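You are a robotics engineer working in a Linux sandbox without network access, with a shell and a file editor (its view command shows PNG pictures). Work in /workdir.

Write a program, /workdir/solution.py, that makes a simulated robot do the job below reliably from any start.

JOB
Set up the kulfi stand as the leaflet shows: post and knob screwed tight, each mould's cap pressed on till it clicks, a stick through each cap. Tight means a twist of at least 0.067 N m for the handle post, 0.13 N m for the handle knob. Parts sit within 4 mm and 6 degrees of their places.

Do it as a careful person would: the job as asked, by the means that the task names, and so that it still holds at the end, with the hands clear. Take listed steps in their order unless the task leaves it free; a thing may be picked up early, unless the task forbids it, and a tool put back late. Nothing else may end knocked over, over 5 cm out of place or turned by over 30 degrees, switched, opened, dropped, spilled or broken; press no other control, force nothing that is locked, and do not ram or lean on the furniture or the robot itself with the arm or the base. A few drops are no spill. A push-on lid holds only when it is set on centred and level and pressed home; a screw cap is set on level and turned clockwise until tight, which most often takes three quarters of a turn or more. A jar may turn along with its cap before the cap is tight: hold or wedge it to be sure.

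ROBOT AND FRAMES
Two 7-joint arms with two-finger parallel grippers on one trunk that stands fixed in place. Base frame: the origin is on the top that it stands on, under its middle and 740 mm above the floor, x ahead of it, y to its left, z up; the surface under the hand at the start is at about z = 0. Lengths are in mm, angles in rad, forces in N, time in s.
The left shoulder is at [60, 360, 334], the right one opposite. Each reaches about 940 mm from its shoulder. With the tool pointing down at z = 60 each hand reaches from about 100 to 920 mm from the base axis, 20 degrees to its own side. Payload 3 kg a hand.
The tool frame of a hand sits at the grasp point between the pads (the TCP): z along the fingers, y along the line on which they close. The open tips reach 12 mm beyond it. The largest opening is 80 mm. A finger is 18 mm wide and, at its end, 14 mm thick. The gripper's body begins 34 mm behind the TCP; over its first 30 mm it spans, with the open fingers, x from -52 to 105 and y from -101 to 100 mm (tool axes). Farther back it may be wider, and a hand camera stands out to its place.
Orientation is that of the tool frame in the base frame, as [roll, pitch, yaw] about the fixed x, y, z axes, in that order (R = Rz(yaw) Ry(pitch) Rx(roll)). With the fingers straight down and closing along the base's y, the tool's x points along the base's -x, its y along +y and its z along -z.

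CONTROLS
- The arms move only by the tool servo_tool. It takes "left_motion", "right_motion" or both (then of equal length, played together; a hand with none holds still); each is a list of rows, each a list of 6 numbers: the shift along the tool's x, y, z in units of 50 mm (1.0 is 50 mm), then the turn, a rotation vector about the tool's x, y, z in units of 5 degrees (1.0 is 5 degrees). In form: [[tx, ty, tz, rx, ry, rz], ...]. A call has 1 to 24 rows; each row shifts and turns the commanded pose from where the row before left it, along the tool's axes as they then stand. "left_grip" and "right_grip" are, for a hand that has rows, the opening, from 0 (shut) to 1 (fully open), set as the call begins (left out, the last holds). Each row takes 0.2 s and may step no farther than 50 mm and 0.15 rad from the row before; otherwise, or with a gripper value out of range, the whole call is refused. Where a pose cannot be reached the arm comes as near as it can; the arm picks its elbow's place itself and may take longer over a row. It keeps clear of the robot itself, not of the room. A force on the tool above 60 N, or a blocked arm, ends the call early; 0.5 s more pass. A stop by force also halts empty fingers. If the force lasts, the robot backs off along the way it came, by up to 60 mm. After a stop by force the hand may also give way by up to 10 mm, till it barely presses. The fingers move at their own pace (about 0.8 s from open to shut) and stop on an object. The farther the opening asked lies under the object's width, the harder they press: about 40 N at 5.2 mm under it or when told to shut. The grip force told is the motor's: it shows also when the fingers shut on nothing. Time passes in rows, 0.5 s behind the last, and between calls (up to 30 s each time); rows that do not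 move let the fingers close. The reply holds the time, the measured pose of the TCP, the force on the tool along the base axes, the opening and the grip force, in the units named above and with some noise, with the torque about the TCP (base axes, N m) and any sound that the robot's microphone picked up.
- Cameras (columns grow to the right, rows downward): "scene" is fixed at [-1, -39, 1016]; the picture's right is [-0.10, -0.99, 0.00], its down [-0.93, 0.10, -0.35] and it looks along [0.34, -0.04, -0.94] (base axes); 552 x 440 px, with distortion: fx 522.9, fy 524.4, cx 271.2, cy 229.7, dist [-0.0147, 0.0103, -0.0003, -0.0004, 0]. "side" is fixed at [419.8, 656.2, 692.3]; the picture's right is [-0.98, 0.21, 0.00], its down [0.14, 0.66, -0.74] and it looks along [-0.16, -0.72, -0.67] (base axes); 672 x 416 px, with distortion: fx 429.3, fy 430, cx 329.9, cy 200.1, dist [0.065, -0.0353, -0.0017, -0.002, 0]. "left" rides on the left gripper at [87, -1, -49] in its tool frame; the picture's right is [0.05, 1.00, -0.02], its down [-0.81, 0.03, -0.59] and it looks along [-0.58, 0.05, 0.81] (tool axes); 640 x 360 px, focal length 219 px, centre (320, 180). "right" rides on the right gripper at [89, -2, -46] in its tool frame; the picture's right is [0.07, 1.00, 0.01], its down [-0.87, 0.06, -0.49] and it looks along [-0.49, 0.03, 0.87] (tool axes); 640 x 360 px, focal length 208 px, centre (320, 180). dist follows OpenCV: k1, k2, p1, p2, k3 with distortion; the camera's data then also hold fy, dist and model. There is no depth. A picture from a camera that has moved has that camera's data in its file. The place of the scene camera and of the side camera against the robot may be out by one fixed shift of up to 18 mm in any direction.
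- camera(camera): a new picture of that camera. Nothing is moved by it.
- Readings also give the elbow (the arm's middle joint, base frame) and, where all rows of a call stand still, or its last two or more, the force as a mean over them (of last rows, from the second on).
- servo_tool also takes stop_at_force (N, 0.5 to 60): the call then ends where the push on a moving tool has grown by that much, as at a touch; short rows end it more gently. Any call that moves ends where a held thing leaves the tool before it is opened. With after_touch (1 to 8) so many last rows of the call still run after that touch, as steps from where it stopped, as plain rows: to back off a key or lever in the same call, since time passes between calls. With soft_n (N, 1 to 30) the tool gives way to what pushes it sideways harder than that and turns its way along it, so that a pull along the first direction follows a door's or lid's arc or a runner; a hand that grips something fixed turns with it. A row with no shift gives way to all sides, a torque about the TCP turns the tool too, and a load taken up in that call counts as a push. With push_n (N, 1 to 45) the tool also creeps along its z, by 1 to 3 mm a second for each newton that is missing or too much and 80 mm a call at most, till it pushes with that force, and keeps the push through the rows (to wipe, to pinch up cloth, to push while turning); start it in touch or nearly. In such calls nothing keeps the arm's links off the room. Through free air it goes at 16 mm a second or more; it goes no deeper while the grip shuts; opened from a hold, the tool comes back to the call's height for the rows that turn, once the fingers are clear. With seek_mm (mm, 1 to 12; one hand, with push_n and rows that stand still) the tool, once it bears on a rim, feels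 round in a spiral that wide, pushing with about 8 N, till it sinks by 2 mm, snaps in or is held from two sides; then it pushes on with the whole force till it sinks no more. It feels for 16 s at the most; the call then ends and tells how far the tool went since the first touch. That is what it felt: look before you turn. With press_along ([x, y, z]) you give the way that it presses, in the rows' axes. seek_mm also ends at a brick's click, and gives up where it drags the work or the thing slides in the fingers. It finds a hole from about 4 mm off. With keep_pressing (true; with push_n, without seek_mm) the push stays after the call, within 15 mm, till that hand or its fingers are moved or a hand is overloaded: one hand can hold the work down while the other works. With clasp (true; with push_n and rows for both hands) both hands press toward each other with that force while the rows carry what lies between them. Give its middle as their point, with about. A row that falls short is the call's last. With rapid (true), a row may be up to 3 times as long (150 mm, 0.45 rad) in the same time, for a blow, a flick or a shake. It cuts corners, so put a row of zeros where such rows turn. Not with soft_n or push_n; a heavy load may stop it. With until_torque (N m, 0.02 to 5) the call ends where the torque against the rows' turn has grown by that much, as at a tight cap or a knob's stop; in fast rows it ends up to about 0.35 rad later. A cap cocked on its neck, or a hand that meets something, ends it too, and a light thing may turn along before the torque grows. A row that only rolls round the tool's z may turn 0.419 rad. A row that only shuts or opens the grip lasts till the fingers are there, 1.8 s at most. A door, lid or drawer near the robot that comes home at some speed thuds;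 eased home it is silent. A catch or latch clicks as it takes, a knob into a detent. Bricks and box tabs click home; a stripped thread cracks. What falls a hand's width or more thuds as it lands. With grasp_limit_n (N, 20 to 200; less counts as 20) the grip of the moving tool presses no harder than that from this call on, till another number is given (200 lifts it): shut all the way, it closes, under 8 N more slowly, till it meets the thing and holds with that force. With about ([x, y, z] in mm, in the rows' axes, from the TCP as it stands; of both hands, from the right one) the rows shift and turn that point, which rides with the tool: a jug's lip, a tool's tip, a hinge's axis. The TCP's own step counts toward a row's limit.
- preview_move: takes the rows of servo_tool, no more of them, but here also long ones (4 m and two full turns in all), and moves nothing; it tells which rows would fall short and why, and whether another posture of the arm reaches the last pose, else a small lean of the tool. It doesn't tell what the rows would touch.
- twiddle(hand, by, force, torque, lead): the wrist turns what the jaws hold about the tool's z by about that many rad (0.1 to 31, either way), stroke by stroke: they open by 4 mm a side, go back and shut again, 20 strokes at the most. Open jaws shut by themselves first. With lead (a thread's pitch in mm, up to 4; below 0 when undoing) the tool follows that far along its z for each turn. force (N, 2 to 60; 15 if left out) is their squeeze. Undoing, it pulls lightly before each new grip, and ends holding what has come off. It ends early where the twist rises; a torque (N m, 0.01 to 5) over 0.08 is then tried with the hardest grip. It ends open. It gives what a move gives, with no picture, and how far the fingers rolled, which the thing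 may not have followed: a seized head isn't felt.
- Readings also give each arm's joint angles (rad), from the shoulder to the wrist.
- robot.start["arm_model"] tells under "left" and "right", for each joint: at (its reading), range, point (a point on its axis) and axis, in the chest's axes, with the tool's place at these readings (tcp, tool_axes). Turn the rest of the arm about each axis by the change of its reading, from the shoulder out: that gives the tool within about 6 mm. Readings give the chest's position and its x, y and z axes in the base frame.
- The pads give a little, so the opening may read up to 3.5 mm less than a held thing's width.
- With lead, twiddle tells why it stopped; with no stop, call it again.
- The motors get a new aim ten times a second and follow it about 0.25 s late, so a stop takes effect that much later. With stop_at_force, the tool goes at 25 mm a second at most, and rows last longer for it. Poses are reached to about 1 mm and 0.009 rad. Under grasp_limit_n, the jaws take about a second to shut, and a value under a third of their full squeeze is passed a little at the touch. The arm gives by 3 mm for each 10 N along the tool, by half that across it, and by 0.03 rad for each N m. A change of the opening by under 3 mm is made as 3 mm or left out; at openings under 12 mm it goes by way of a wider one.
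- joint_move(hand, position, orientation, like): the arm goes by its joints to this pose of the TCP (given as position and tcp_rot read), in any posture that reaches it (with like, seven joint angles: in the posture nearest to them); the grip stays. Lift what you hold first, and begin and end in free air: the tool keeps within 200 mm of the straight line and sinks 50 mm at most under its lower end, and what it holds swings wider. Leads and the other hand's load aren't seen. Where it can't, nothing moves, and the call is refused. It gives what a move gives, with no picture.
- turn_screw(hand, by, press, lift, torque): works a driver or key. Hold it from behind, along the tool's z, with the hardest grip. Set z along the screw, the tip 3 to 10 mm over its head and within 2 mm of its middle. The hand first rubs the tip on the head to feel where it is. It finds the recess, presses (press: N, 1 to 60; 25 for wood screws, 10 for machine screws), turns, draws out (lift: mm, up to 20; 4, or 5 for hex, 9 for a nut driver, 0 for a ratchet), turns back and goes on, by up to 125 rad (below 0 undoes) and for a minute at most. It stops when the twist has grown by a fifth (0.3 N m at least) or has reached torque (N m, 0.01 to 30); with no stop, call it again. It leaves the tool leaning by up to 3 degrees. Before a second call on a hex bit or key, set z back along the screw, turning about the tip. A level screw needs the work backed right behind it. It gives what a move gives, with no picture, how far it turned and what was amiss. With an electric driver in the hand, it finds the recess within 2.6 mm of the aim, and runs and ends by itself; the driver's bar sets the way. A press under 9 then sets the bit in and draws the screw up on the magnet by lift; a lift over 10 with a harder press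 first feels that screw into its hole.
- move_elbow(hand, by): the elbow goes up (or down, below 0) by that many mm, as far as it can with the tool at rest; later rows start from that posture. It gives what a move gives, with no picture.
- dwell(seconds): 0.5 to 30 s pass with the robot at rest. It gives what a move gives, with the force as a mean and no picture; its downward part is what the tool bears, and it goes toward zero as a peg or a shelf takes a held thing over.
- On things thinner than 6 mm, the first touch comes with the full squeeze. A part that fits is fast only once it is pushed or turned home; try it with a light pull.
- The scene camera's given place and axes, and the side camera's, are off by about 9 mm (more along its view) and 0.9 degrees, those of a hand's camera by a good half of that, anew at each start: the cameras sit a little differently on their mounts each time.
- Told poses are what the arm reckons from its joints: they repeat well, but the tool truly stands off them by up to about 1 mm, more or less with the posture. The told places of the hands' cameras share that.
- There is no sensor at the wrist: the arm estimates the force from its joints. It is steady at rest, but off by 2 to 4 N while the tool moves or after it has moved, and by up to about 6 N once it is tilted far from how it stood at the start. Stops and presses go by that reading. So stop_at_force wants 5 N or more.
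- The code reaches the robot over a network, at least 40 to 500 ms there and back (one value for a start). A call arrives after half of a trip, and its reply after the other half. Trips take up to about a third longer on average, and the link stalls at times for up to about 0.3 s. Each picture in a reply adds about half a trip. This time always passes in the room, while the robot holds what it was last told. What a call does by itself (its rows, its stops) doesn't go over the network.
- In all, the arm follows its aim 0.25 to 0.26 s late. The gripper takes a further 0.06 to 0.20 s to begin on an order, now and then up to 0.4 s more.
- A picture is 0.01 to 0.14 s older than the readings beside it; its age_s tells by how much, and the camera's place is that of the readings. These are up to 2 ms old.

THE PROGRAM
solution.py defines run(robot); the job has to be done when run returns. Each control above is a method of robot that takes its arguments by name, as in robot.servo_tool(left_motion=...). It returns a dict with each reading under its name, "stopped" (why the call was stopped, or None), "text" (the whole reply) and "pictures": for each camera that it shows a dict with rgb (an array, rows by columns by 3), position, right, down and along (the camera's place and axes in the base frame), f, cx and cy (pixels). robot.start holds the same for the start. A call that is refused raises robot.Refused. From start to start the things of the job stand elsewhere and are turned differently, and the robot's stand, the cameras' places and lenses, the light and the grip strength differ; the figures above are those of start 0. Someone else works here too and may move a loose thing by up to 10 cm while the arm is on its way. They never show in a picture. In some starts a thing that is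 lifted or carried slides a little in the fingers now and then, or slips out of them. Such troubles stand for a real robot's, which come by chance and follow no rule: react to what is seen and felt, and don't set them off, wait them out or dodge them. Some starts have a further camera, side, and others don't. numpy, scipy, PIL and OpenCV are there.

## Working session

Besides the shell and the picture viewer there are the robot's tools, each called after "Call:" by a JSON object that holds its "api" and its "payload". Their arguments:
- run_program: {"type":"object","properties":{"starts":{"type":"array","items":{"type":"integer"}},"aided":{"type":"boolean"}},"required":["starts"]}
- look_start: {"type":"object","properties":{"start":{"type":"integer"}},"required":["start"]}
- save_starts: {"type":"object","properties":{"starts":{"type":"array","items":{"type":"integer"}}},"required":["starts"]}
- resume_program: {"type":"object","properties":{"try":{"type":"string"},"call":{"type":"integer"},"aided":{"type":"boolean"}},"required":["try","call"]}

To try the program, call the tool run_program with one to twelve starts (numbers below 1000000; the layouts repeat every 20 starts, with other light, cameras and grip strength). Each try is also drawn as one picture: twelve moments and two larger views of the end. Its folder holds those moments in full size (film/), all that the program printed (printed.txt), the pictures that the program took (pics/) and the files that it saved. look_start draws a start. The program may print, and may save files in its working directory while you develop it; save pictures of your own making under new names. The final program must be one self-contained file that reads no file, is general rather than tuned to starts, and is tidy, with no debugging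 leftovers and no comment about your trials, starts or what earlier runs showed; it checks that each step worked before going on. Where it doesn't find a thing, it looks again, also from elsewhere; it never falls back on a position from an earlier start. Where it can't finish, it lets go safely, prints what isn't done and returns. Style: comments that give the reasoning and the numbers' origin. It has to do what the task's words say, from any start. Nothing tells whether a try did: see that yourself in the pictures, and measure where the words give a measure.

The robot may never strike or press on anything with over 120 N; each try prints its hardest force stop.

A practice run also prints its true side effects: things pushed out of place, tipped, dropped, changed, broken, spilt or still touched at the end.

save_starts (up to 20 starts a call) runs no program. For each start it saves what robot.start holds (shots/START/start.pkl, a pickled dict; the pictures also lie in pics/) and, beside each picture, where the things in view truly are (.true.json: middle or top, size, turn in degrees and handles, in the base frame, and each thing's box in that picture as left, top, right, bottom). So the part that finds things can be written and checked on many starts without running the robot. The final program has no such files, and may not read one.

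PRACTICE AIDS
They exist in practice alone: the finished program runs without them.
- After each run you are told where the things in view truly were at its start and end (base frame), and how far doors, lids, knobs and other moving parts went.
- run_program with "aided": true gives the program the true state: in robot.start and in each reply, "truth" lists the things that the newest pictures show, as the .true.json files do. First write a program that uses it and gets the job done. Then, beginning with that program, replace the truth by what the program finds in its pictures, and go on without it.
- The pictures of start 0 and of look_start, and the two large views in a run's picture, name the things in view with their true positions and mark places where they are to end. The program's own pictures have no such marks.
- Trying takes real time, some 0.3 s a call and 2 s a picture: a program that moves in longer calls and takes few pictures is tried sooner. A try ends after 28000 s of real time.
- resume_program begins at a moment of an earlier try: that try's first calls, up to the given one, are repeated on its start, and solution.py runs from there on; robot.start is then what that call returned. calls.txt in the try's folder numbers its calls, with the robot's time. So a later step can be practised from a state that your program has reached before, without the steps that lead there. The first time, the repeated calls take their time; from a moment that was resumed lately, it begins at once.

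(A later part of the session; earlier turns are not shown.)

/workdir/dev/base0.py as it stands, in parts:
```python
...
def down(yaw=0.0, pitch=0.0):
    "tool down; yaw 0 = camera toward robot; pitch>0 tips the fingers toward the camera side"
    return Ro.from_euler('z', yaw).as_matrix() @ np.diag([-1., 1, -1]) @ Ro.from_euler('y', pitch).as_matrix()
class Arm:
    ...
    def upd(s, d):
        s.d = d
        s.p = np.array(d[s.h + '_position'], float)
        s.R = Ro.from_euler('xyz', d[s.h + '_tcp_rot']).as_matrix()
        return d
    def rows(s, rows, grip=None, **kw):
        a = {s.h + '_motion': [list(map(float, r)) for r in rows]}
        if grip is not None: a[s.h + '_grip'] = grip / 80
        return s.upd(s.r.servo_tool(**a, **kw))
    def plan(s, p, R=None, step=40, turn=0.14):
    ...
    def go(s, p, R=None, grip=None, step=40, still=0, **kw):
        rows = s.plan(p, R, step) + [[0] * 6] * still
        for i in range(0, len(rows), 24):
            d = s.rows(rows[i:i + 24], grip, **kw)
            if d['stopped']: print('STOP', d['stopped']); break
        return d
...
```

Call:
{"api": "run_program", "payload": {"starts": [0], "aided": true}}

```text
start 0: the program ran to its end; ended at 39 s after 34 calls; force stops 0; side effects: none; picture: runs/002_start0/film.png
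truly, at the start (base frame, mm): kulfi stand middle [300.0, -29.0, 31.0], turned -86.0 degrees; kulfi mould middle [320.0, 325.0, 47.0], turned 138.0 degrees; kulfi stick middle [452.0, -174.0, 68.0], turned 102.0 degrees; kulfi mould middle [460.0, 16.0, 40.0], turned -74.0 degrees; kulfi stick middle [460.0, -211.0, 68.0], turned 102.0 degrees; kulfi mould middle [458.0, 139.0, 47.0], turned -24.0 degrees; kulfi stick middle [467.0, -247.0, 68.0], turned 102.0 degrees; kulfi mould middle [458.0, 328.0, 47.0], turned -30.0 degrees; kulfi stick middle [475.0, -284.0, 68.0], turned 102.0 degrees; kulfi mould middle [383.0, 246.0, 47.0], turned -11.0 degrees; kulfi stick middle [483.0, -320.0, 68.0], turned 102.0 degrees; kulfi mould middle [384.0, 182.0, 47.0], turned 55.0 degrees; kulfi stick middle [490.0, -357.0, 68.0], turned 102.0 degrees; handle post middle [253.0, 177.0, 48.0], turned -124.0 degrees; handle knob middle [98.0, 233.0, 12.0], turned 136.0 degrees; kulfi mould cap middle [168.0, -275.0, 8.0], turned 97.0 degrees
truly, at the end (base frame, mm): kulfi stand middle [300.0, -29.0, 31.0], turned -86.0 degrees; kulfi mould middle [320.0, 325.0, 47.0], turned 138.0 degrees; kulfi stick middle [452.0, -174.0, 68.0], turned 102.0 degrees; kulfi mould middle [460.0, 16.0, 40.0], turned -74.0 degrees; kulfi stick middle [460.0, -211.0, 68.0], turned 102.0 degrees; kulfi mould middle [458.0, 139.0, 47.0], turned -24.0 degrees; kulfi stick middle [467.0, -247.0, 68.0], turned 102.0 degrees; kulfi mould middle [458.0, 328.0, 47.0], turned -30.0 degrees; kulfi stick middle [475.0, -284.0, 68.0], turned 102.0 degrees; kulfi mould middle [383.0, 246.0, 47.0], turned -11.0 degrees; kulfi stick middle [483.0, -320.0, 68.0], turned 102.0 degrees; kulfi mould middle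 [384.0, 182.0, 47.0], turned 55.0 degrees; kulfi stick middle [490.0, -357.0, 68.0], turned 102.0 degrees; handle post middle [253.0, 177.0, 48.0], turned -124.0 degrees; handle knob middle [98.0, 233.0, 12.0], turned 136.0 degrees; kulfi mould cap middle [168.0, -275.0, 8.0], turned 97.0 degrees
 a turn about the tool's z of", 'chest position', 'chest axes', 'truth', 'pictures'] []
0.5589632987976074 taken ['stopped', 'text', 'taken', 'truth', 'pictures']
[{'name': 'kulfi stand', 'centre': [300.0, -29.0, 31.0], 'size': [166.0, 166.0, 63.0], 'yaw': -86.0, 'tilt': 0, 'foot_top_z': [0.0, 63.0]}, {'name': 'kulfi mould', 'centre': [320.0, 325.0, 47.0], 'size': [39.0, 39.0, 79.0], 'yaw': 138.0, 'tilt': 0, 'foot_top_z': [8.0, 87.0]}, {'name': 'kulfi stick', 'centre': [452.0, -174.0, 68.0], 'size': [6.0, 6.0, 121.0], 'yaw': 102.0, 'tilt': 0, 'foot_top_z': [8.0, 129.0]}, {'name': 'kulfi mould', 'centre': [460.0, 16.0, 40.0], 'size': [39.0, 39.0, 79.0], 'yaw': -74.0, 'tilt': 0, 'foot_top_z': [0.0, 79.0]}, {'name': 'kulfi stick', 'centre': [460.0, -211.0, 68.0], 'size': [6.0, 6.0, 121.0], 'yaw': 102.0, 'tilt': 0, 'foot_top_z': [8.0, 129.0]}, {'name': 'kulfi mould', 'centre': [458.0, 139.0, 47.0], 'size': [39.0, 39.0, 79.0], 'yaw': -24.0, 'tilt': 0, 'foot_top_z': [8.0, 87.0]}, {'name': 'kulfi stick', 'centre': [467.0, -247.0, 68.0], 'size': [6.0, 6.0, 121.0], 'yaw': 102.0, 'tilt': 0, 'foot_top_z': [8.0, 129.0]}, {'name': 'kulfi mould', 'centre': [458.0, 328.0, 47.0], 'size': [39.0, 39.0, 79.0], 'yaw': -30.0, 'tilt': 0, 'foot_top_z': [8.0, 87.0]}, {'name': 'kulfi stick', 'centre': [475.0, -284.0, 68.0], 'size': [6.0, 6.0, 121.0], 'yaw': 102.0, 'tilt': 0, 'foot_top_z': [8.0, 129.0]}, {'name': 'kulfi mould', 'centre': [383.0, 246.0, 47.0], 'size': [39.0, 39.0, 79.0], 'yaw': -11.0, 'tilt':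 0, 'foot_top_z': [8.0, 87.0]}, {'name': 'kulfi stick', 'centre': [483.0, -320.0, 68.0], 'size': [6.0, 6.0, 121.0], 'yaw': 102.0, 'tilt': 0, 'foot_top_z': [8.0, 129.0]}, {'name': 'kulfi mould', 'centre': [384.0, 182.0, 47.0], 'size': [39.0, 39.0, 79.0], 'yaw': 55.0, 'tilt': 0, 'foot_top_z': [8.0, 87.0]}, {'name': 'kulfi stick', 'centre': [490.0, -357.0, 68.0], 'size': [6.0, 6.0, 121.0], 'yaw': 102.0, 'tilt': 0, 'foot_top_z': [8.0, 129.0]}, {'name': 'handle post', 'centre': [253.0, 177.0, 48.0], 'size': [15.0, 15.0, 80.0], 'yaw': -124.0, 'tilt': 0, 'foot_top_z': [8.0, 88.0]}, {'name': 'handle knob', 'centre': [98.0, 233.0, 12.0], 'size': [29.0, 29.0, 23.0], 'yaw': 136.0, 'tilt': 0, 'foot_top_z': [0.0, 23.0]}, {'name': 'kulfi mould cap', 'centre': [168.0, -275.0, 8.0], 'size': [45.0, 44.0, 17.0], 'yaw': 97.0, 'tilt': 0, 'foot_top_z': [0.0, 17.0]}]
look from [341.64 -35.89 119.86]
look from [311.84 -34.05  96.45]
look from [405.48 229.41 213.14]
look from [ 365.9  -294.35  211.17]
```

```bash
cd /workdir; ls runs/002_start0 runs/002_start0/pics; head -c 3000 runs/002_start0/printed.txt; cat runs/002_start0/calls.txt | cut -c1-200
cat > dev/mont.py <<'EOF'
import sys,cv2,glob,numpy as np
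def mont(files,out,cols=3,scale=1.0):
    ims=[]
    for f in files:
        im=cv2.imread(f) if isinstance(f,str) else f
        im=cv2.resize(im,(int(640*scale),int(360*scale)),interpolation=cv2.INTER_CUBIC)
        im=(255*(im/255.)**0.7).astype(np.uint8)
        if isinstance(f,str): cv2.putText(im,f.split('/')[-1][:-4],(5,18),0,0.55,(0,255,255),1)
        ims.append(im)
    while len(ims)%cols: ims.append(np.zeros_like(ims[0]))
    cv2.imwrite(out,np.vstack([np.hstack(ims[i:i+cols]) for i in range(0,len(ims),cols)]))
if __name__=='__main__':
    mont(sys.argv[4:],sys.argv[1],int(sys.argv[2]),float(sys.argv[3]))
EOF
python3 dev/mont.py v/a.png 3 1.0 $(ls runs/002_start0/pics/*.png | grep -v 000_)
```

```text
runs/002_start0:
calls.txt
film
film.png
pics
printed.txt
solution.py

runs/002_start0/pics:
000_left.json
000_left.png
000_right.json
000_right.png
000_scene.json
000_scene.png
000_side.json
000_side.png
002_left.json
002_left.png
004_left.json
004_left.png
007_left.json
007_left.png
009_left.json
009_left.png
013_left.json
013_left.png
015_left.json
015_left.png
017_left.json
017_left.png
021_left.json
021_left.png
023_left.json
023_left.png
026_left.json
026_left.png
029_left.json
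029_left.png
032_right.json
032_right.png
034_right.json
034_right.png
038_right.json
038_right.png
040_scene.json
040_scene.png
['Refused', 'start']
1.2258493900299072 clock: 2.2
left_position: [429.6, 150.6, 269.8]
left_tcp_rot: [-3.14, 0.002, -3.142]
left_ft_force: [-0.3, -2.0, -0.9]
left_torque: [0.34, -0.05, -0.09]
left_opening: 80.0
left_finger_force: 0.0
left_joint angles: [0.414, -0.29, 0.101, 2.559, 0.038, 0.869, 0.487]
left_elbow: [46.1, 357.0, 660.1]
right_position: [356.7, -488.4, 262.0]
right_tcp_rot: [3.138, -0.002, -3.14]
right_ft_force: [-0.2, 0.2, -0.1]
right_torque: [-0.12, 0.0, 0.04]
right_opening: 80.0
right_finger_force: 0.1
right_joint angles: [-0.157, -0.646, -0.271, 2.85, -0.199, 0.932, -0.255]
right_elbow: [-69.0, -361.9, 633.9]
left joints allow a turn about the tool's z of: [4.887, -2.269]
chest position: [-0.1, 0.0, 334.2]
chest axes: [[1.0, 0.0002, 0.0], [-0.0002, 1.0, 0.0], [0.0, 0.0, 1.0]] ['stopped', 'text', 'clock', 'left_position', 'left_tcp_rot', 'left_ft_force', 'left_torque', 'left_opening', 'left_finger_force', 'left_joint angles', 'left_elbow', 'right_position', 'right_tcp_rot', 'right_ft_force', 'right_torque', 'right_opening', 'right_finger_force', 'right_joint angles', 'right_elbow', "left joints allow a turn about the tool's z of", 'chest position', 'chest axes', 'truth', 'pictures'] []
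0.5589632987976074 taken ['stopped', 'text', 'taken', 'truth', 'pictures']
[{'name': 'kulfi stand', 'centre': [300.0, -29.0, 31.0], 'size': [166.0, 166.0, 63.0], 'yaw': -86.0, 'tilt': 0, 'foot_top_z': [0.0, 63.0]}, {'name': 'kulfi mould', 'centre': [320.0, 325.0, 47.0], 'size': [39.0, 39.0, 79.0], 'yaw': 138.0, 'tilt': 0, 'foot_top_z': [8.0, 87.0]}, {'name': 'kulfi stick', 'centre': [452.0, -174.0, 68.0], 'size': [6.0, 6.0, 121.0], 'yaw': 102.0, 'tilt': 0, 'foot_top_z': [8.0, 129.0]}, {'name': 'kulfi mould', 'centre': [460.0, 16.0, 40.0], 'size': [39.0, 39.0, 79.0], 'yaw': -74.0, 'tilt': 0, 'foot_top_z': [0.0, 79.0]}, {'name': 'kulfi stick', 'centre': [460.0, -211.0, 68.0], 'size': [6.0, 6.0, 121.0], 'yaw': 102.0, 'tilt': 0, 'foot_top_z': [8.0, 129.0]}, {'name': 'kulfi mould', 'centre': [458.0, 139.0, 47.0], 'size': [39.0, 39.0, 79.0], 'yaw': -24.0, 'tilt': 0, 'foot_top_z': [8.0, 87.0]}, {'name': 'kulfi stick', 'centre': [467.0, -247.0, 68.0], 'size': [6.0, 6.0, 121.0], 'yaw': 102.0, 'tilt': 0, 'foot_top_z': [8.0, 129.0]}, {'name': 'kulfi mould', 'centre': [458.0, 328.0, 47.0], 'size': [39.0, 39.0, 79.0], 'yaw': -30.0, 'tilt': 0, 'foot_top_z': [8.0, 87.0]}, {'name': 'kulfi stick', 'centre': [475.0, -284.0, 68.0], 'size': [6.0, 6.0, 121.0], 'yaw': 102.0, 'tilt': 0, 'foot_top_z': [8.0, 129.0]}, {'name': 'kulfi mould', 'centre': [383.0, 246.0, 47.0], 'size': [39.0, 39.0, 79.0], 'yaw': -11.0, 'tilt': 0, 'foot_top_z': [8.0, 87.0]}, {'name': 'kulfi stick', 'centre': [483.0, -320.0, 68.0], 'size': [6.0, 6.0, 121.0], 'yaw': 102.0, 'tilt': 0, 'foot_top_z': [8.0, 129.0]}, {'name': 'kulfi mould', 'centre': [384.0, 182.0, 47.0], 'size': [39.0, 39.0, 79.0], 'yaw': 55.0, 'tilt': 0, 'foot_top_z': [8.0, 87.0]}, {'name': 'kulfi stick', 'centre': [490.0, -357.0, 68.1 2.2 s servo_tool
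2 2.4 s camera
3 3.9 s servo_tool
4 4.1 s camera
5 5.6 s servo_tool
6 5.8 s camera
7 8.4 s servo_tool
8 8.7 s camera
9 10.4 s servo_tool
10 12.2 s servo_tool
11 12.5 s camera
12 14.3 s servo_tool
13 14.5 s camera
14 16.3 s servo_tool
15 16.5 s camera
16 18.2 s servo_tool
17 20.7 s servo_tool
18 20.9 s camera
19 22.0 s servo_tool
20 22.2 s camera
21 23.2 s servo_tool
22 23.6 s camera
23 26.1 s servo_tool
24 27.8 s servo_tool
25 28.0 s camera
26 30.1 s servo_tool
27 30.3 s camera
28 31.9 s servo_tool
29 32.1 s camera
30 35.3 s servo_tool
31 36.8 s servo_tool
32 37.1 s camera
33 38.8 s servo_tool
34 39.0 s camera
```

View /workdir/v/a.png

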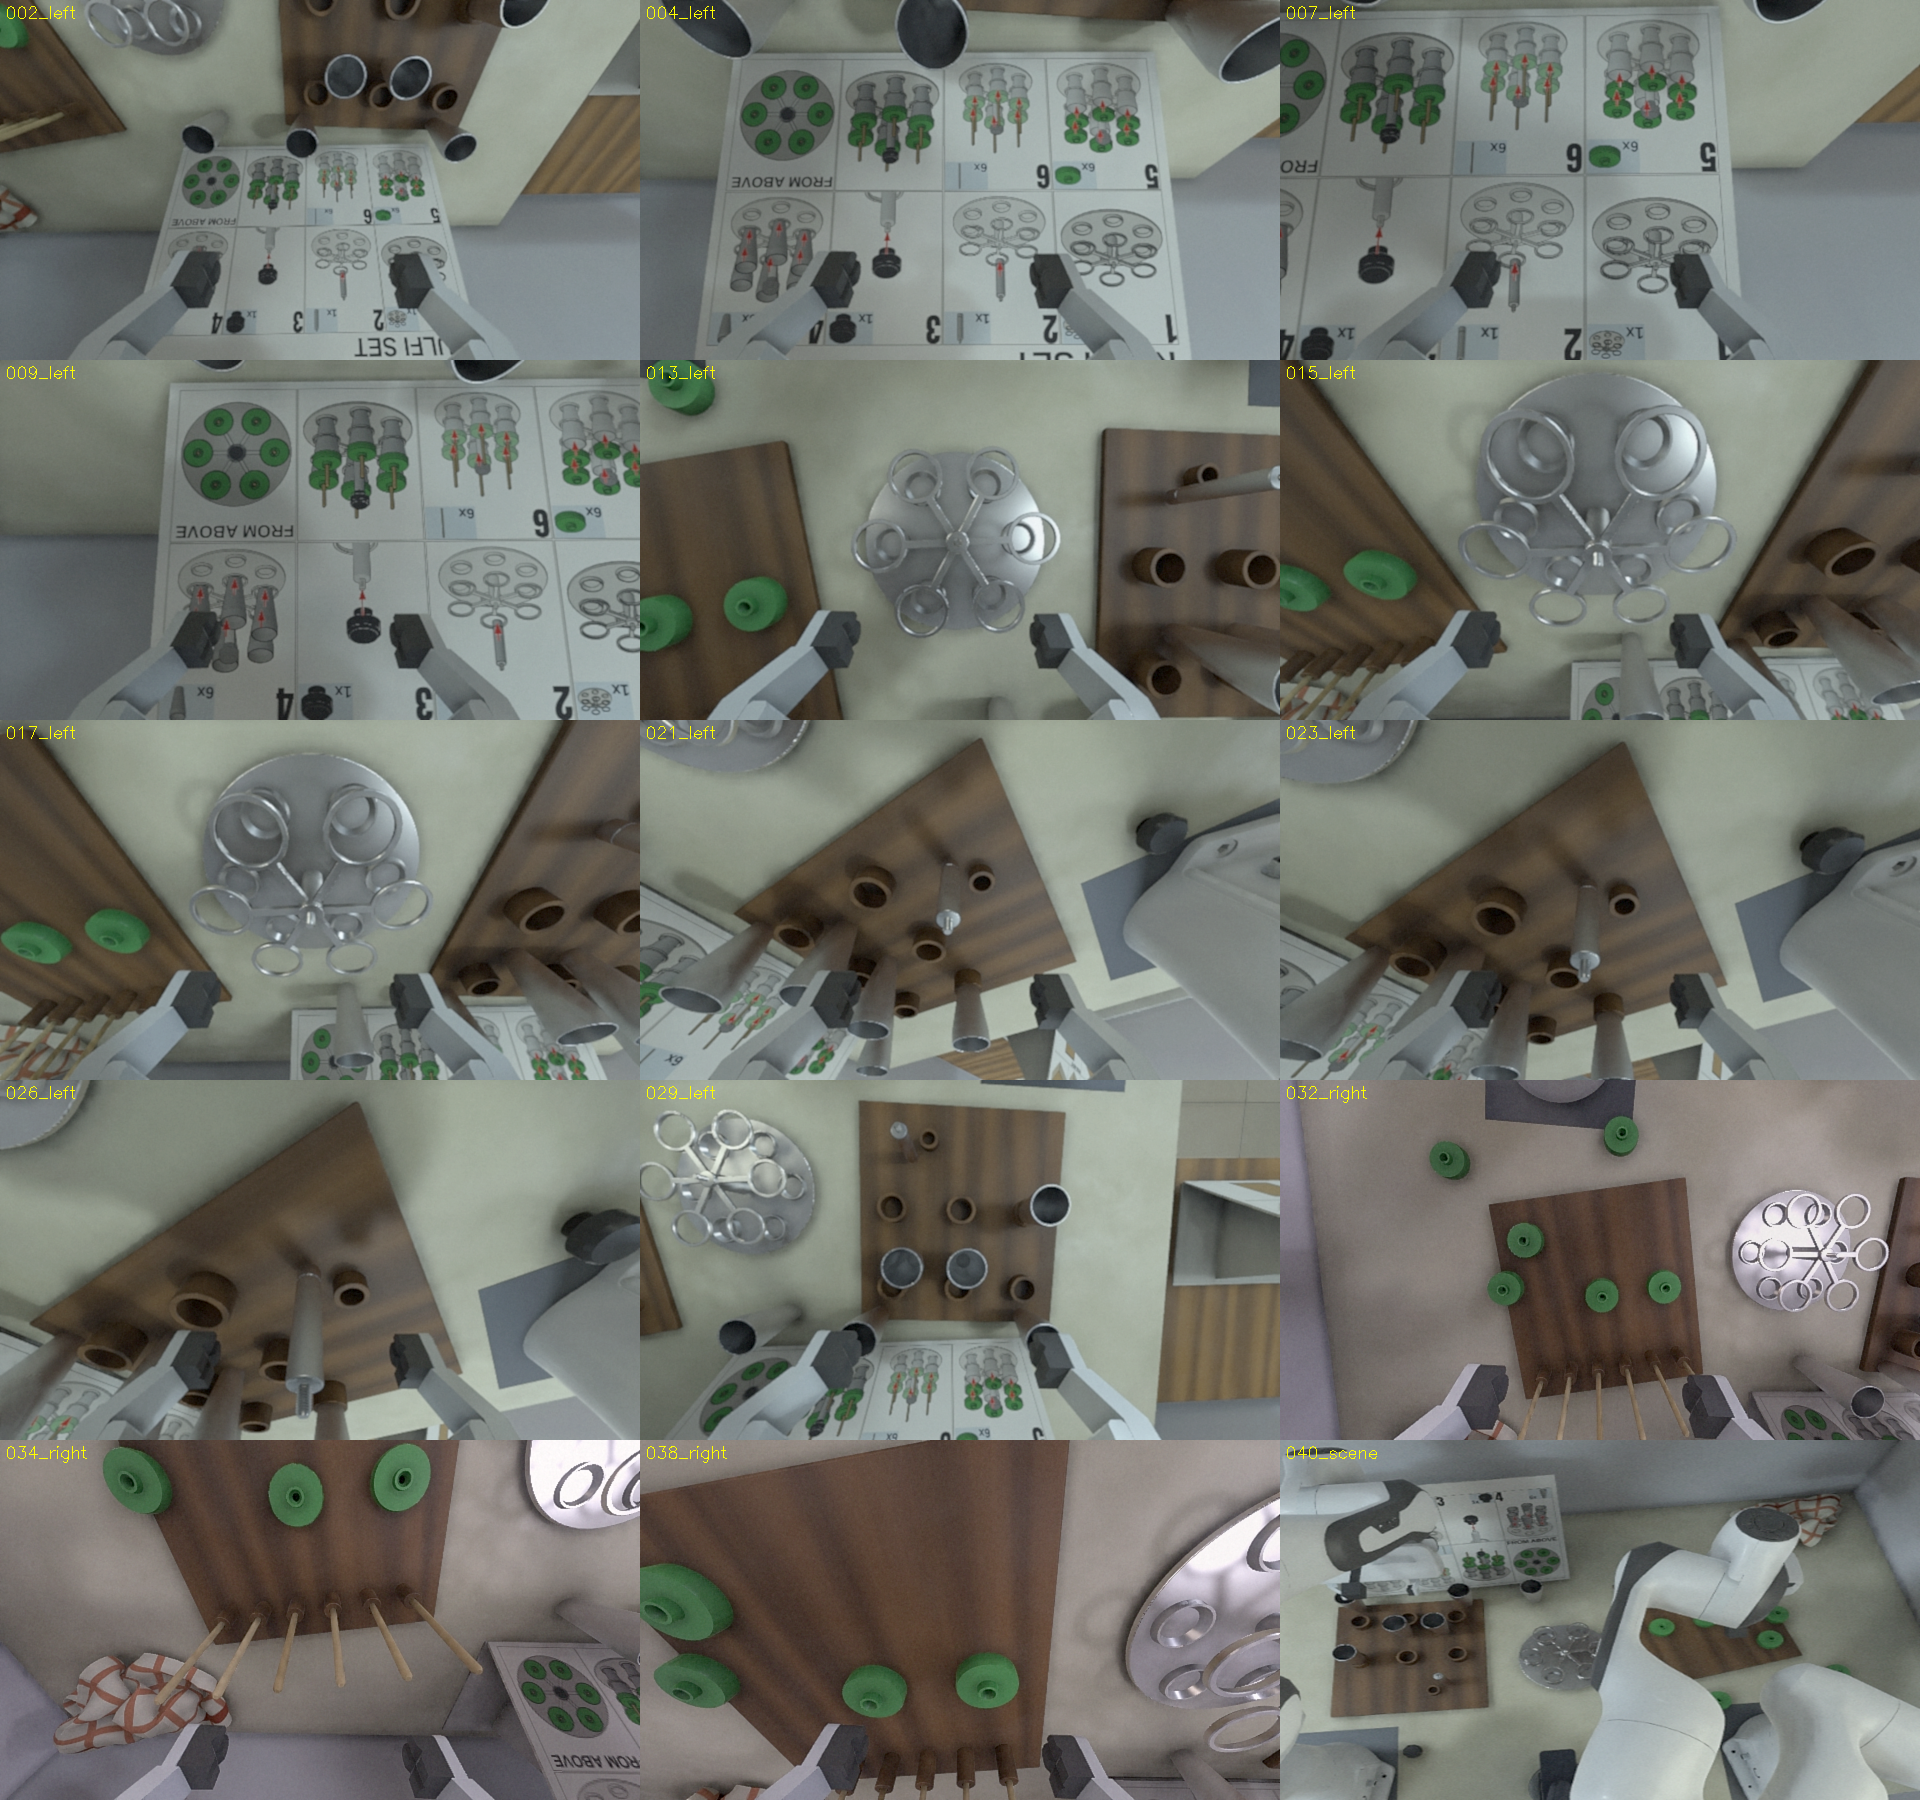

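View /workdir/runs/002_start0/film.png

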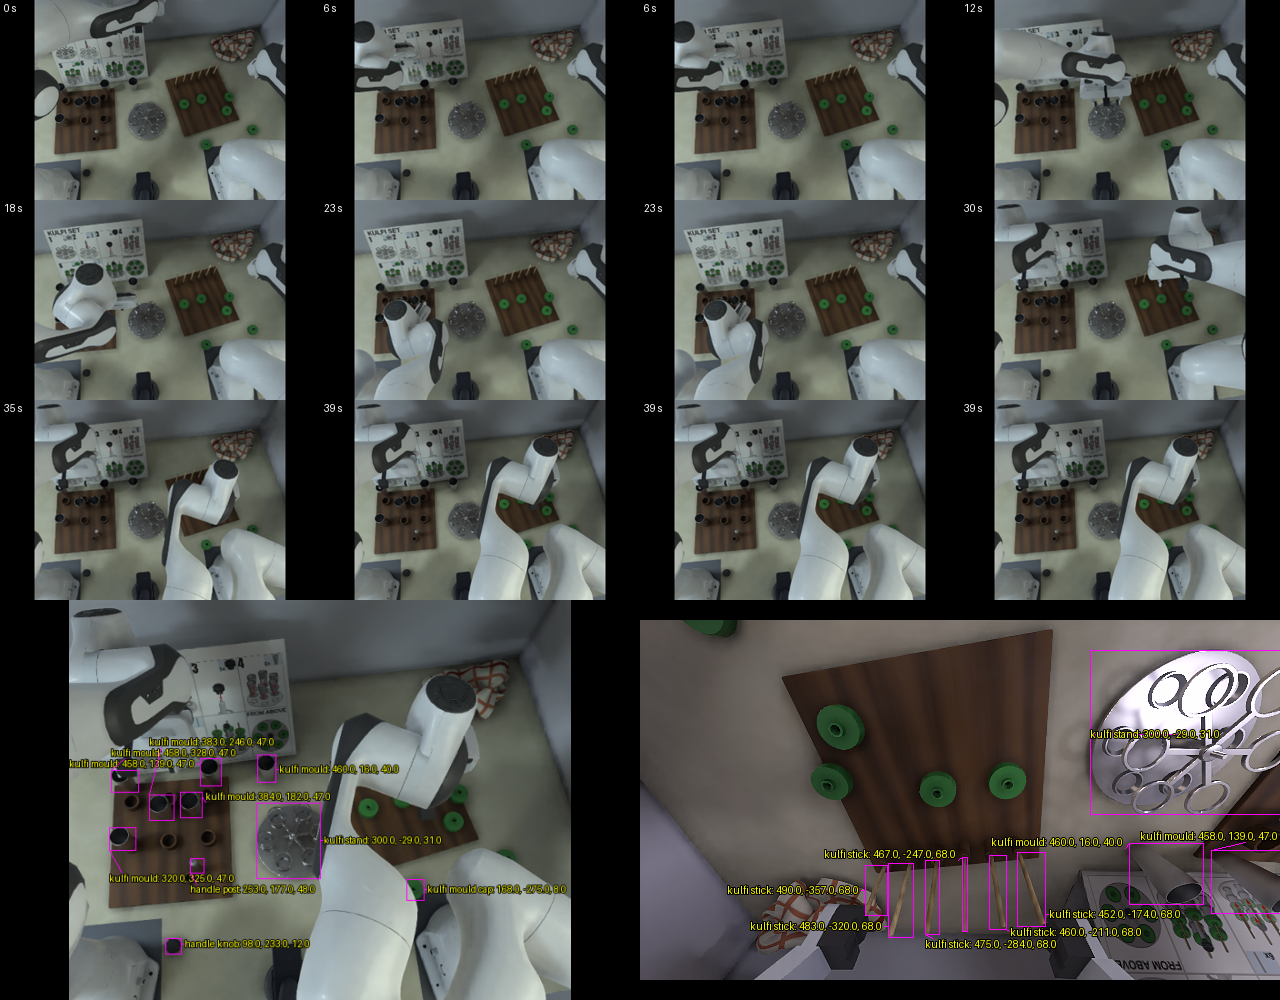

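```bash
cd /workdir && cat > dev/crop.py <<'EOF'
import sys,cv2,numpy as np
# usage: crop.py out cols size  file:cx:cy:half[:rot] ...
out,cols,size=sys.argv[1],int(sys.argv[2]),int(sys.argv[3])
ims=[]
for a in sys.argv[4:]:
    p=a.split(':'); im=cv2.imread(p[0]); cx,cy,h=map(int,p[1:4])
    im=cv2.copyMakeBorder(im,h,h,h,h,0)[cy:cy+2*h,cx:cx+2*h]
    im=cv2.resize(im,(size,size),interpolation=cv2.INTER_CUBIC)
    im=(255*(im/255.)**0.7).astype(np.uint8)
    if len(p)>4: im=im[::-1,::-1].copy()
    ims.append(im)
while len(ims)%cols: ims.append(np.zeros_like(ims[0]))
cv2.imwrite(out,np.vstack([np.hstack(ims[i:i+cols]) for i in range(0,len(ims),cols)]))
EOF
P=runs/002_start0/pics; python3 dev/crop.py v/a.png 3 520 $P/009_left.png:430:260:110:r $P/009_left.png:415:100:115:r $P/015_left.png:318:170:130 $P/013_left.png:316:180:115 $P/026_left.png:305:265:85:r $P/026_left.png:590:160:50:r $P/034_right.png:345:55:90 $P/038_right.png:290:270:90:r $P/029_left.png:310:190:110
```

```text
(no output)
```

View /workdir/v/a.png

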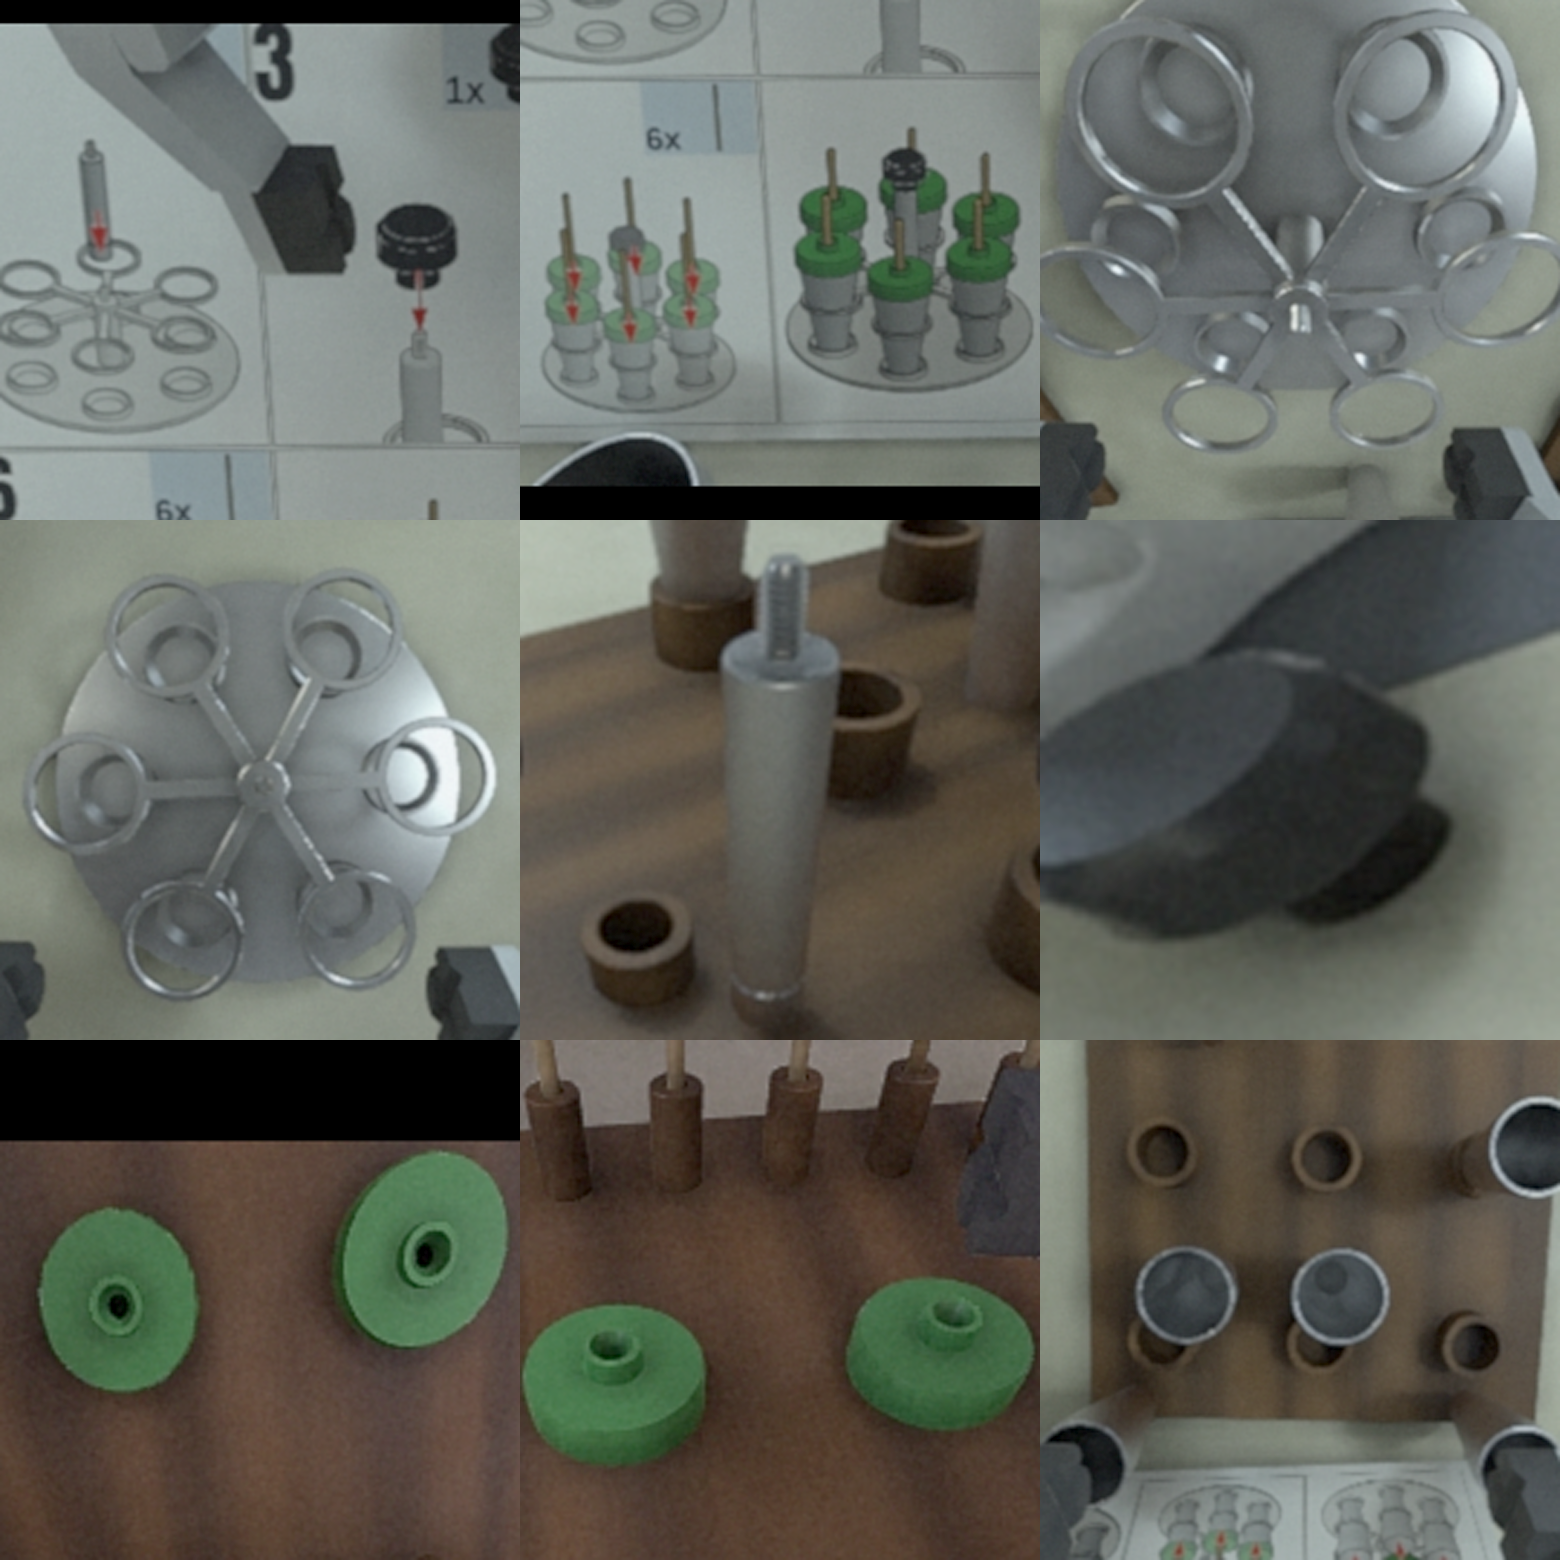

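```bash
cd /workdir && cat >> dev/base0.py <<'EOF'
STD = ('stopped','text','clock','truth','pictures','chest position','chest axes')
def show(tag, a, d=None):
    d = d or a.d; h = a.h
    ex = {k: v for k, v in d.items() if k not in STD and not k.startswith(('left_', 'right_')) and 'allow a turn' not in k}
    ex.update({k: v for k, v in d.items() if k.startswith(h + '_') and k[len(h)+1:] not in ('position','tcp_rot','ft_force','torque','opening','finger_force','joint angles','elbow')})
    print(f"{d['clock']:6.1f} {tag:12s}", d[h+'_position'], d[h+'_tcp_rot'], 'F', d[h+'_ft_force'], 'T', d[h+'_torque'], 'op', d[h+'_opening'], d[h+'_finger_force'], d['stopped'] or '', ex or '')
def tr(robot, names, cam='scene'):
    d = robot.camera(camera=cam)
    for t in d['truth']:
        if any(t['name'].endswith(n) for n in names): print('      TRUTH', t['name'], t['centre'], 'yaw', t['yaw'], 'tilt', t['tilt'], t['foot_top_z'], {k:v for k,v in t.items() if k not in ('name','centre','yaw','tilt','foot_top_z','size','box')} or '')
    return d
Z = [0] * 6
EOF
cat dev/base0.py > solution.py; cat >> solution.py <<'EOF'
def run(robot):
    L, R = Arm(robot, 'left'), Arm(robot, 'right')
    L.go([330, 100, 250], down(0)); show('go', L)
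    for i in range(2): L.rows([Z]); show('zero', L)
    for p, Rm in (([98, 233, 15], down(0)), ([188, 349, 60], down(0)), ([0, 0, 100], down(0)), ([-26, 73, 15], down(-1.2)), ([253,177,70], down(0))):
        d = robot.preview_move(left_motion=[list(map(float, r)) for r in L.plan(p, Rm)]); print(p, {k: v for k, v in d.items() if k not in ('truth','text')})
    L.go([253, 177, 150], down(0), grip=40); L.go([253, 177, 65], down(0), step=20, still=1); show('at', L)
    print(L.d['left_joint angles'])
    L.rows([Z], grip=0); show('grip', L); L.rows([Z, Z]); show('grip', L)
    tr(robot, ['post'], 'left')
    L.go([253, 177, 160], down(0), step=20); L.go([300, -29, 160], down(0), step=25); L.go([300, -29, 126], down(0), step=15, still=2); show('above', L)
    tr(robot, ['post', 'stand'], 'left')
    R.go([330, -290, 200], down(-1.2))
    R.go([320, -130, 110], down(1.3, -0.3)); show('R', R)
    robot.camera(camera='right')
    for i in range(12):
        L.rows([[0, 0, 1 / 50, 0, 0, 0], Z, Z]); show('down', L)
        if L.d['left_ft_force'][2] > 8: break
    tr(robot, ['post', 'stand'], 'right')
    for i in range(3):
        d = L.upd(robot.twiddle(hand='left', by=6.3, force=15, lead=1.0)); show('twiddle', L)
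        tr(robot, ['post', 'stand'], 'right')
    for i in range(2):
        d = L.upd(robot.twiddle(hand='left', by=20, force=15, lead=1.0, torque=0.1)); show('twiddle', L)
        tr(robot, ['post', 'stand'], 'right')
    L.go(L.p + [0, 0, 60], grip=80); robot.camera(camera='left'); robot.camera(camera='right')
EOF
```

```text
(no output)
```

Call:
{"api": "run_program", "payload": {"starts": [0], "aided": true}}

```text
start 0: the program ran to its end; ended at 183 s after 46 calls; force stops 0; side effects: none; picture: runs/003_start0/film.png
truly, at the start (base frame, mm): kulfi stand middle [300.0, -29.0, 31.0], turned -86.0 degrees; kulfi mould middle [320.0, 325.0, 47.0], turned 138.0 degrees; kulfi stick middle [452.0, -174.0, 68.0], turned 102.0 degrees; kulfi mould middle [460.0, 16.0, 40.0], turned -74.0 degrees; kulfi stick middle [460.0, -211.0, 68.0], turned 102.0 degrees; kulfi mould middle [458.0, 139.0, 47.0], turned -24.0 degrees; kulfi stick middle [467.0, -247.0, 68.0], turned 102.0 degrees; kulfi mould middle [458.0, 328.0, 47.0], turned -30.0 degrees; kulfi stick middle [475.0, -284.0, 68.0], turned 102.0 degrees; kulfi mould middle [383.0, 246.0, 47.0], turned -11.0 degrees; kulfi stick middle [483.0, -320.0, 68.0], turned 102.0 degrees; kulfi mould middle [384.0, 182.0, 47.0], turned 55.0 degrees; kulfi stick middle [490.0, -357.0, 68.0], turned 102.0 degrees; handle post middle [253.0, 177.0, 48.0], turned -124.0 degrees; handle knob middle [98.0, 233.0, 12.0], turned 136.0 degrees; kulfi mould cap middle [168.0, -275.0, 8.0], turned 97.0 degrees
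truly, at the end (base frame, mm): kulfi stand middle [301.0, -28.0, 31.0], turned -87.0 degrees; kulfi mould middle [320.0, 325.0, 47.0], turned 138.0 degrees; kulfi stick middle [452.0, -174.0, 68.0], turned 102.0 degrees; kulfi mould middle [460.0, 16.0, 40.0], turned -74.0 degrees; kulfi stick middle [460.0, -211.0, 68.0], turned 102.0 degrees; kulfi mould middle [458.0, 139.0, 47.0], turned -24.0 degrees; kulfi stick middle [467.0, -247.0, 68.0], turned 102.0 degrees; kulfi mould middle [458.0, 328.0, 47.0], turned -30.0 degrees; kulfi stick middle [475.0, -284.0, 68.0], turned 102.0 degrees; kulfi mould middle [383.0, 246.0, 47.0], turned -11.0 degrees; kulfi stick middle [483.0, -320.0, 68.0], turned 102.0 degrees; kulfi mould middle [384.0, 182.0, 47.0], turned 55.0 degrees; kulfi stick middle [490.0, -357.0, 68.0], turned 102.0 degrees; handle post middle [301.0, -28.0, 93.0], turned 10.0 degrees; handle knob middle [98.0, 233.0, 12.0], turned 136.0 degrees; kulfi mould cap middle [168.0, -275.0, 8.0], turned 97.0 degrees
.2 down         [300.1, -28.5, 115.5] [3.142, 0.0, -3.142] F [-0.2, -1.1, 0.9] T [0.04, 0.0, 0.01] op 14.9 40.1  {'left_mean force': [-0.28, -1.1, 0.81]}
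  39.6 down         [299.7, -28.8, 114.1] [3.14, 0.002, -3.142] F [-2.8, -1.1, -0.6] T [0.14, -0.1, 0.02] op 14.9 40.6  {'left_mean force': [-2.26, -1.07, -0.11]}
  40.9 down         [299.9, -28.9, 114.1] [3.142, 0.0, -3.142] F [-5.1, -0.3, 2.6] T [0.15, -0.25, 0.02] op 14.9 40.3  {'left_mean force': [-4.26, -0.25, 2.06]}
      TRUTH kulfi stand [300.0, -29.0, 31.0] yaw -86.0 tilt 0 [0.0, 63.0] 
      TRUTH handle post [300.0, -29.0, 97.0] yaw -123.0 tilt 0 [57.0, 137.0] 
  65.7 twiddle      [300.0, -28.9, 112.9] [-3.138, -0.007, -0.005] F [-0.1, -1.8, 0.0] T [0.24, -0.02, 0.04] op 25.0 0.1  {'fingers rolled': 6.301, 'strokes': 3, 'left_mean force': [-0.09, -1.7, 0.02]}
      TRUTH kulfi stand [300.0, -29.0, 31.0] yaw -86.0 tilt 0 [0.0, 63.0] 
      TRUTH handle post [300.0, -29.0, 96.0] yaw -124.0 tilt 0 [56.0, 136.0] 
  92.8 twiddle      [300.0, -29.0, 111.8] [3.14, -0.009, -0.026] F [-0.4, 0.0, 1.1] T [0.04, 0.01, -0.15] op 25.0 0.1  {'fingers rolled': 6.301, 'strokes': 3, 'left_mean force': [-0.42, 0.04, 1.08]}
      TRUTH kulfi stand [300.0, -29.0, 31.0] yaw -86.0 tilt 0 [0.0, 63.0] 
      TRUTH handle post [300.0, -29.0, 95.0] yaw -125.0 tilt 0 [55.0, 135.0] 
 120.8 twiddle      [300.3, -28.8, 111.1] [3.14, -0.017, -0.044] F [-0.4, 0.2, -1.0] T [0.14, 0.01, 0.15] op 25.0 0.0  {'fingers rolled': 6.301, 'strokes': 3, 'left_mean force': [-0.41, 0.3, -1.07]}
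      TRUTH kulfi stand [300.0, -29.0, 31.0] yaw -86.0 tilt 0 [0.0, 63.0] 
      TRUTH handle post [300.0, -29.0, 94.0] yaw -125.0 tilt 0 [54.0, 134.0] 
 167.8 twiddle      [301.0, -28.5, 108.5] [3.139, -0.011, 0.126] F [0.0, -0.1, -0.2] T [0.03, -0.01, -0.03] op 25.0 0.1 the twist at the wrist rose to the torque asked for {'fingers rolled': 9.442, 'strokes': 5, 'left_mean force': [-0.08, -0.06, -0.2]}
      TRUTH kulfi stand [301.0, -28.0, 31.0] yaw -87.0 tilt 0 [0.0, 63.0] 
      TRUTH handle post [301.0, -28.0, 93.0] yaw 8.0 tilt 0 [52.0, 133.0] 
 180.3 twiddle      [300.7, -28.5, 108.4] [3.141, -0.009, -0.026] F [-0.2, -0.8, -0.5] T [0.17, -0.03, -0.02] op 24.8 0.1 the twist at the wrist rose to the torque asked for {'fingers rolled': 0.035, 'strokes': 2, 'left_mean force': [-0.34, -0.73, -0.54]}
      TRUTH kulfi stand [301.0, -28.0, 31.0] yaw -87.0 tilt 0 [0.0, 63.0] 
      TRUTH handle post [301.0, -28.0, 93.0] yaw 10.0 tilt 0 [52.0, 133.0]
```

Call:
{"api": "save_starts", "payload": {"starts": [20,26,35,46,55]}}

```text
shots/20: start.pkl, pics/000_scene.true.json, pics/000_right.true.json, pics/000_left.true.json, pics/000_side.true.json
shots/26: start.pkl, pics/000_scene.true.json, pics/000_right.true.json, pics/000_left.true.json, pics/000_side.true.json
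shots/35: start.pkl, pics/000_scene.true.json, pics/000_right.true.json, pics/000_left.true.json, pics/000_side.true.json
shots/46: start.pkl, pics/000_scene.true.json, pics/000_right.true.json, pics/000_left.true.json, pics/000_side.true.json
shots/55: start.pkl, pics/000_scene.true.json, pics/000_right.true.json, pics/000_left.true.json, pics/000_side.true.json
```

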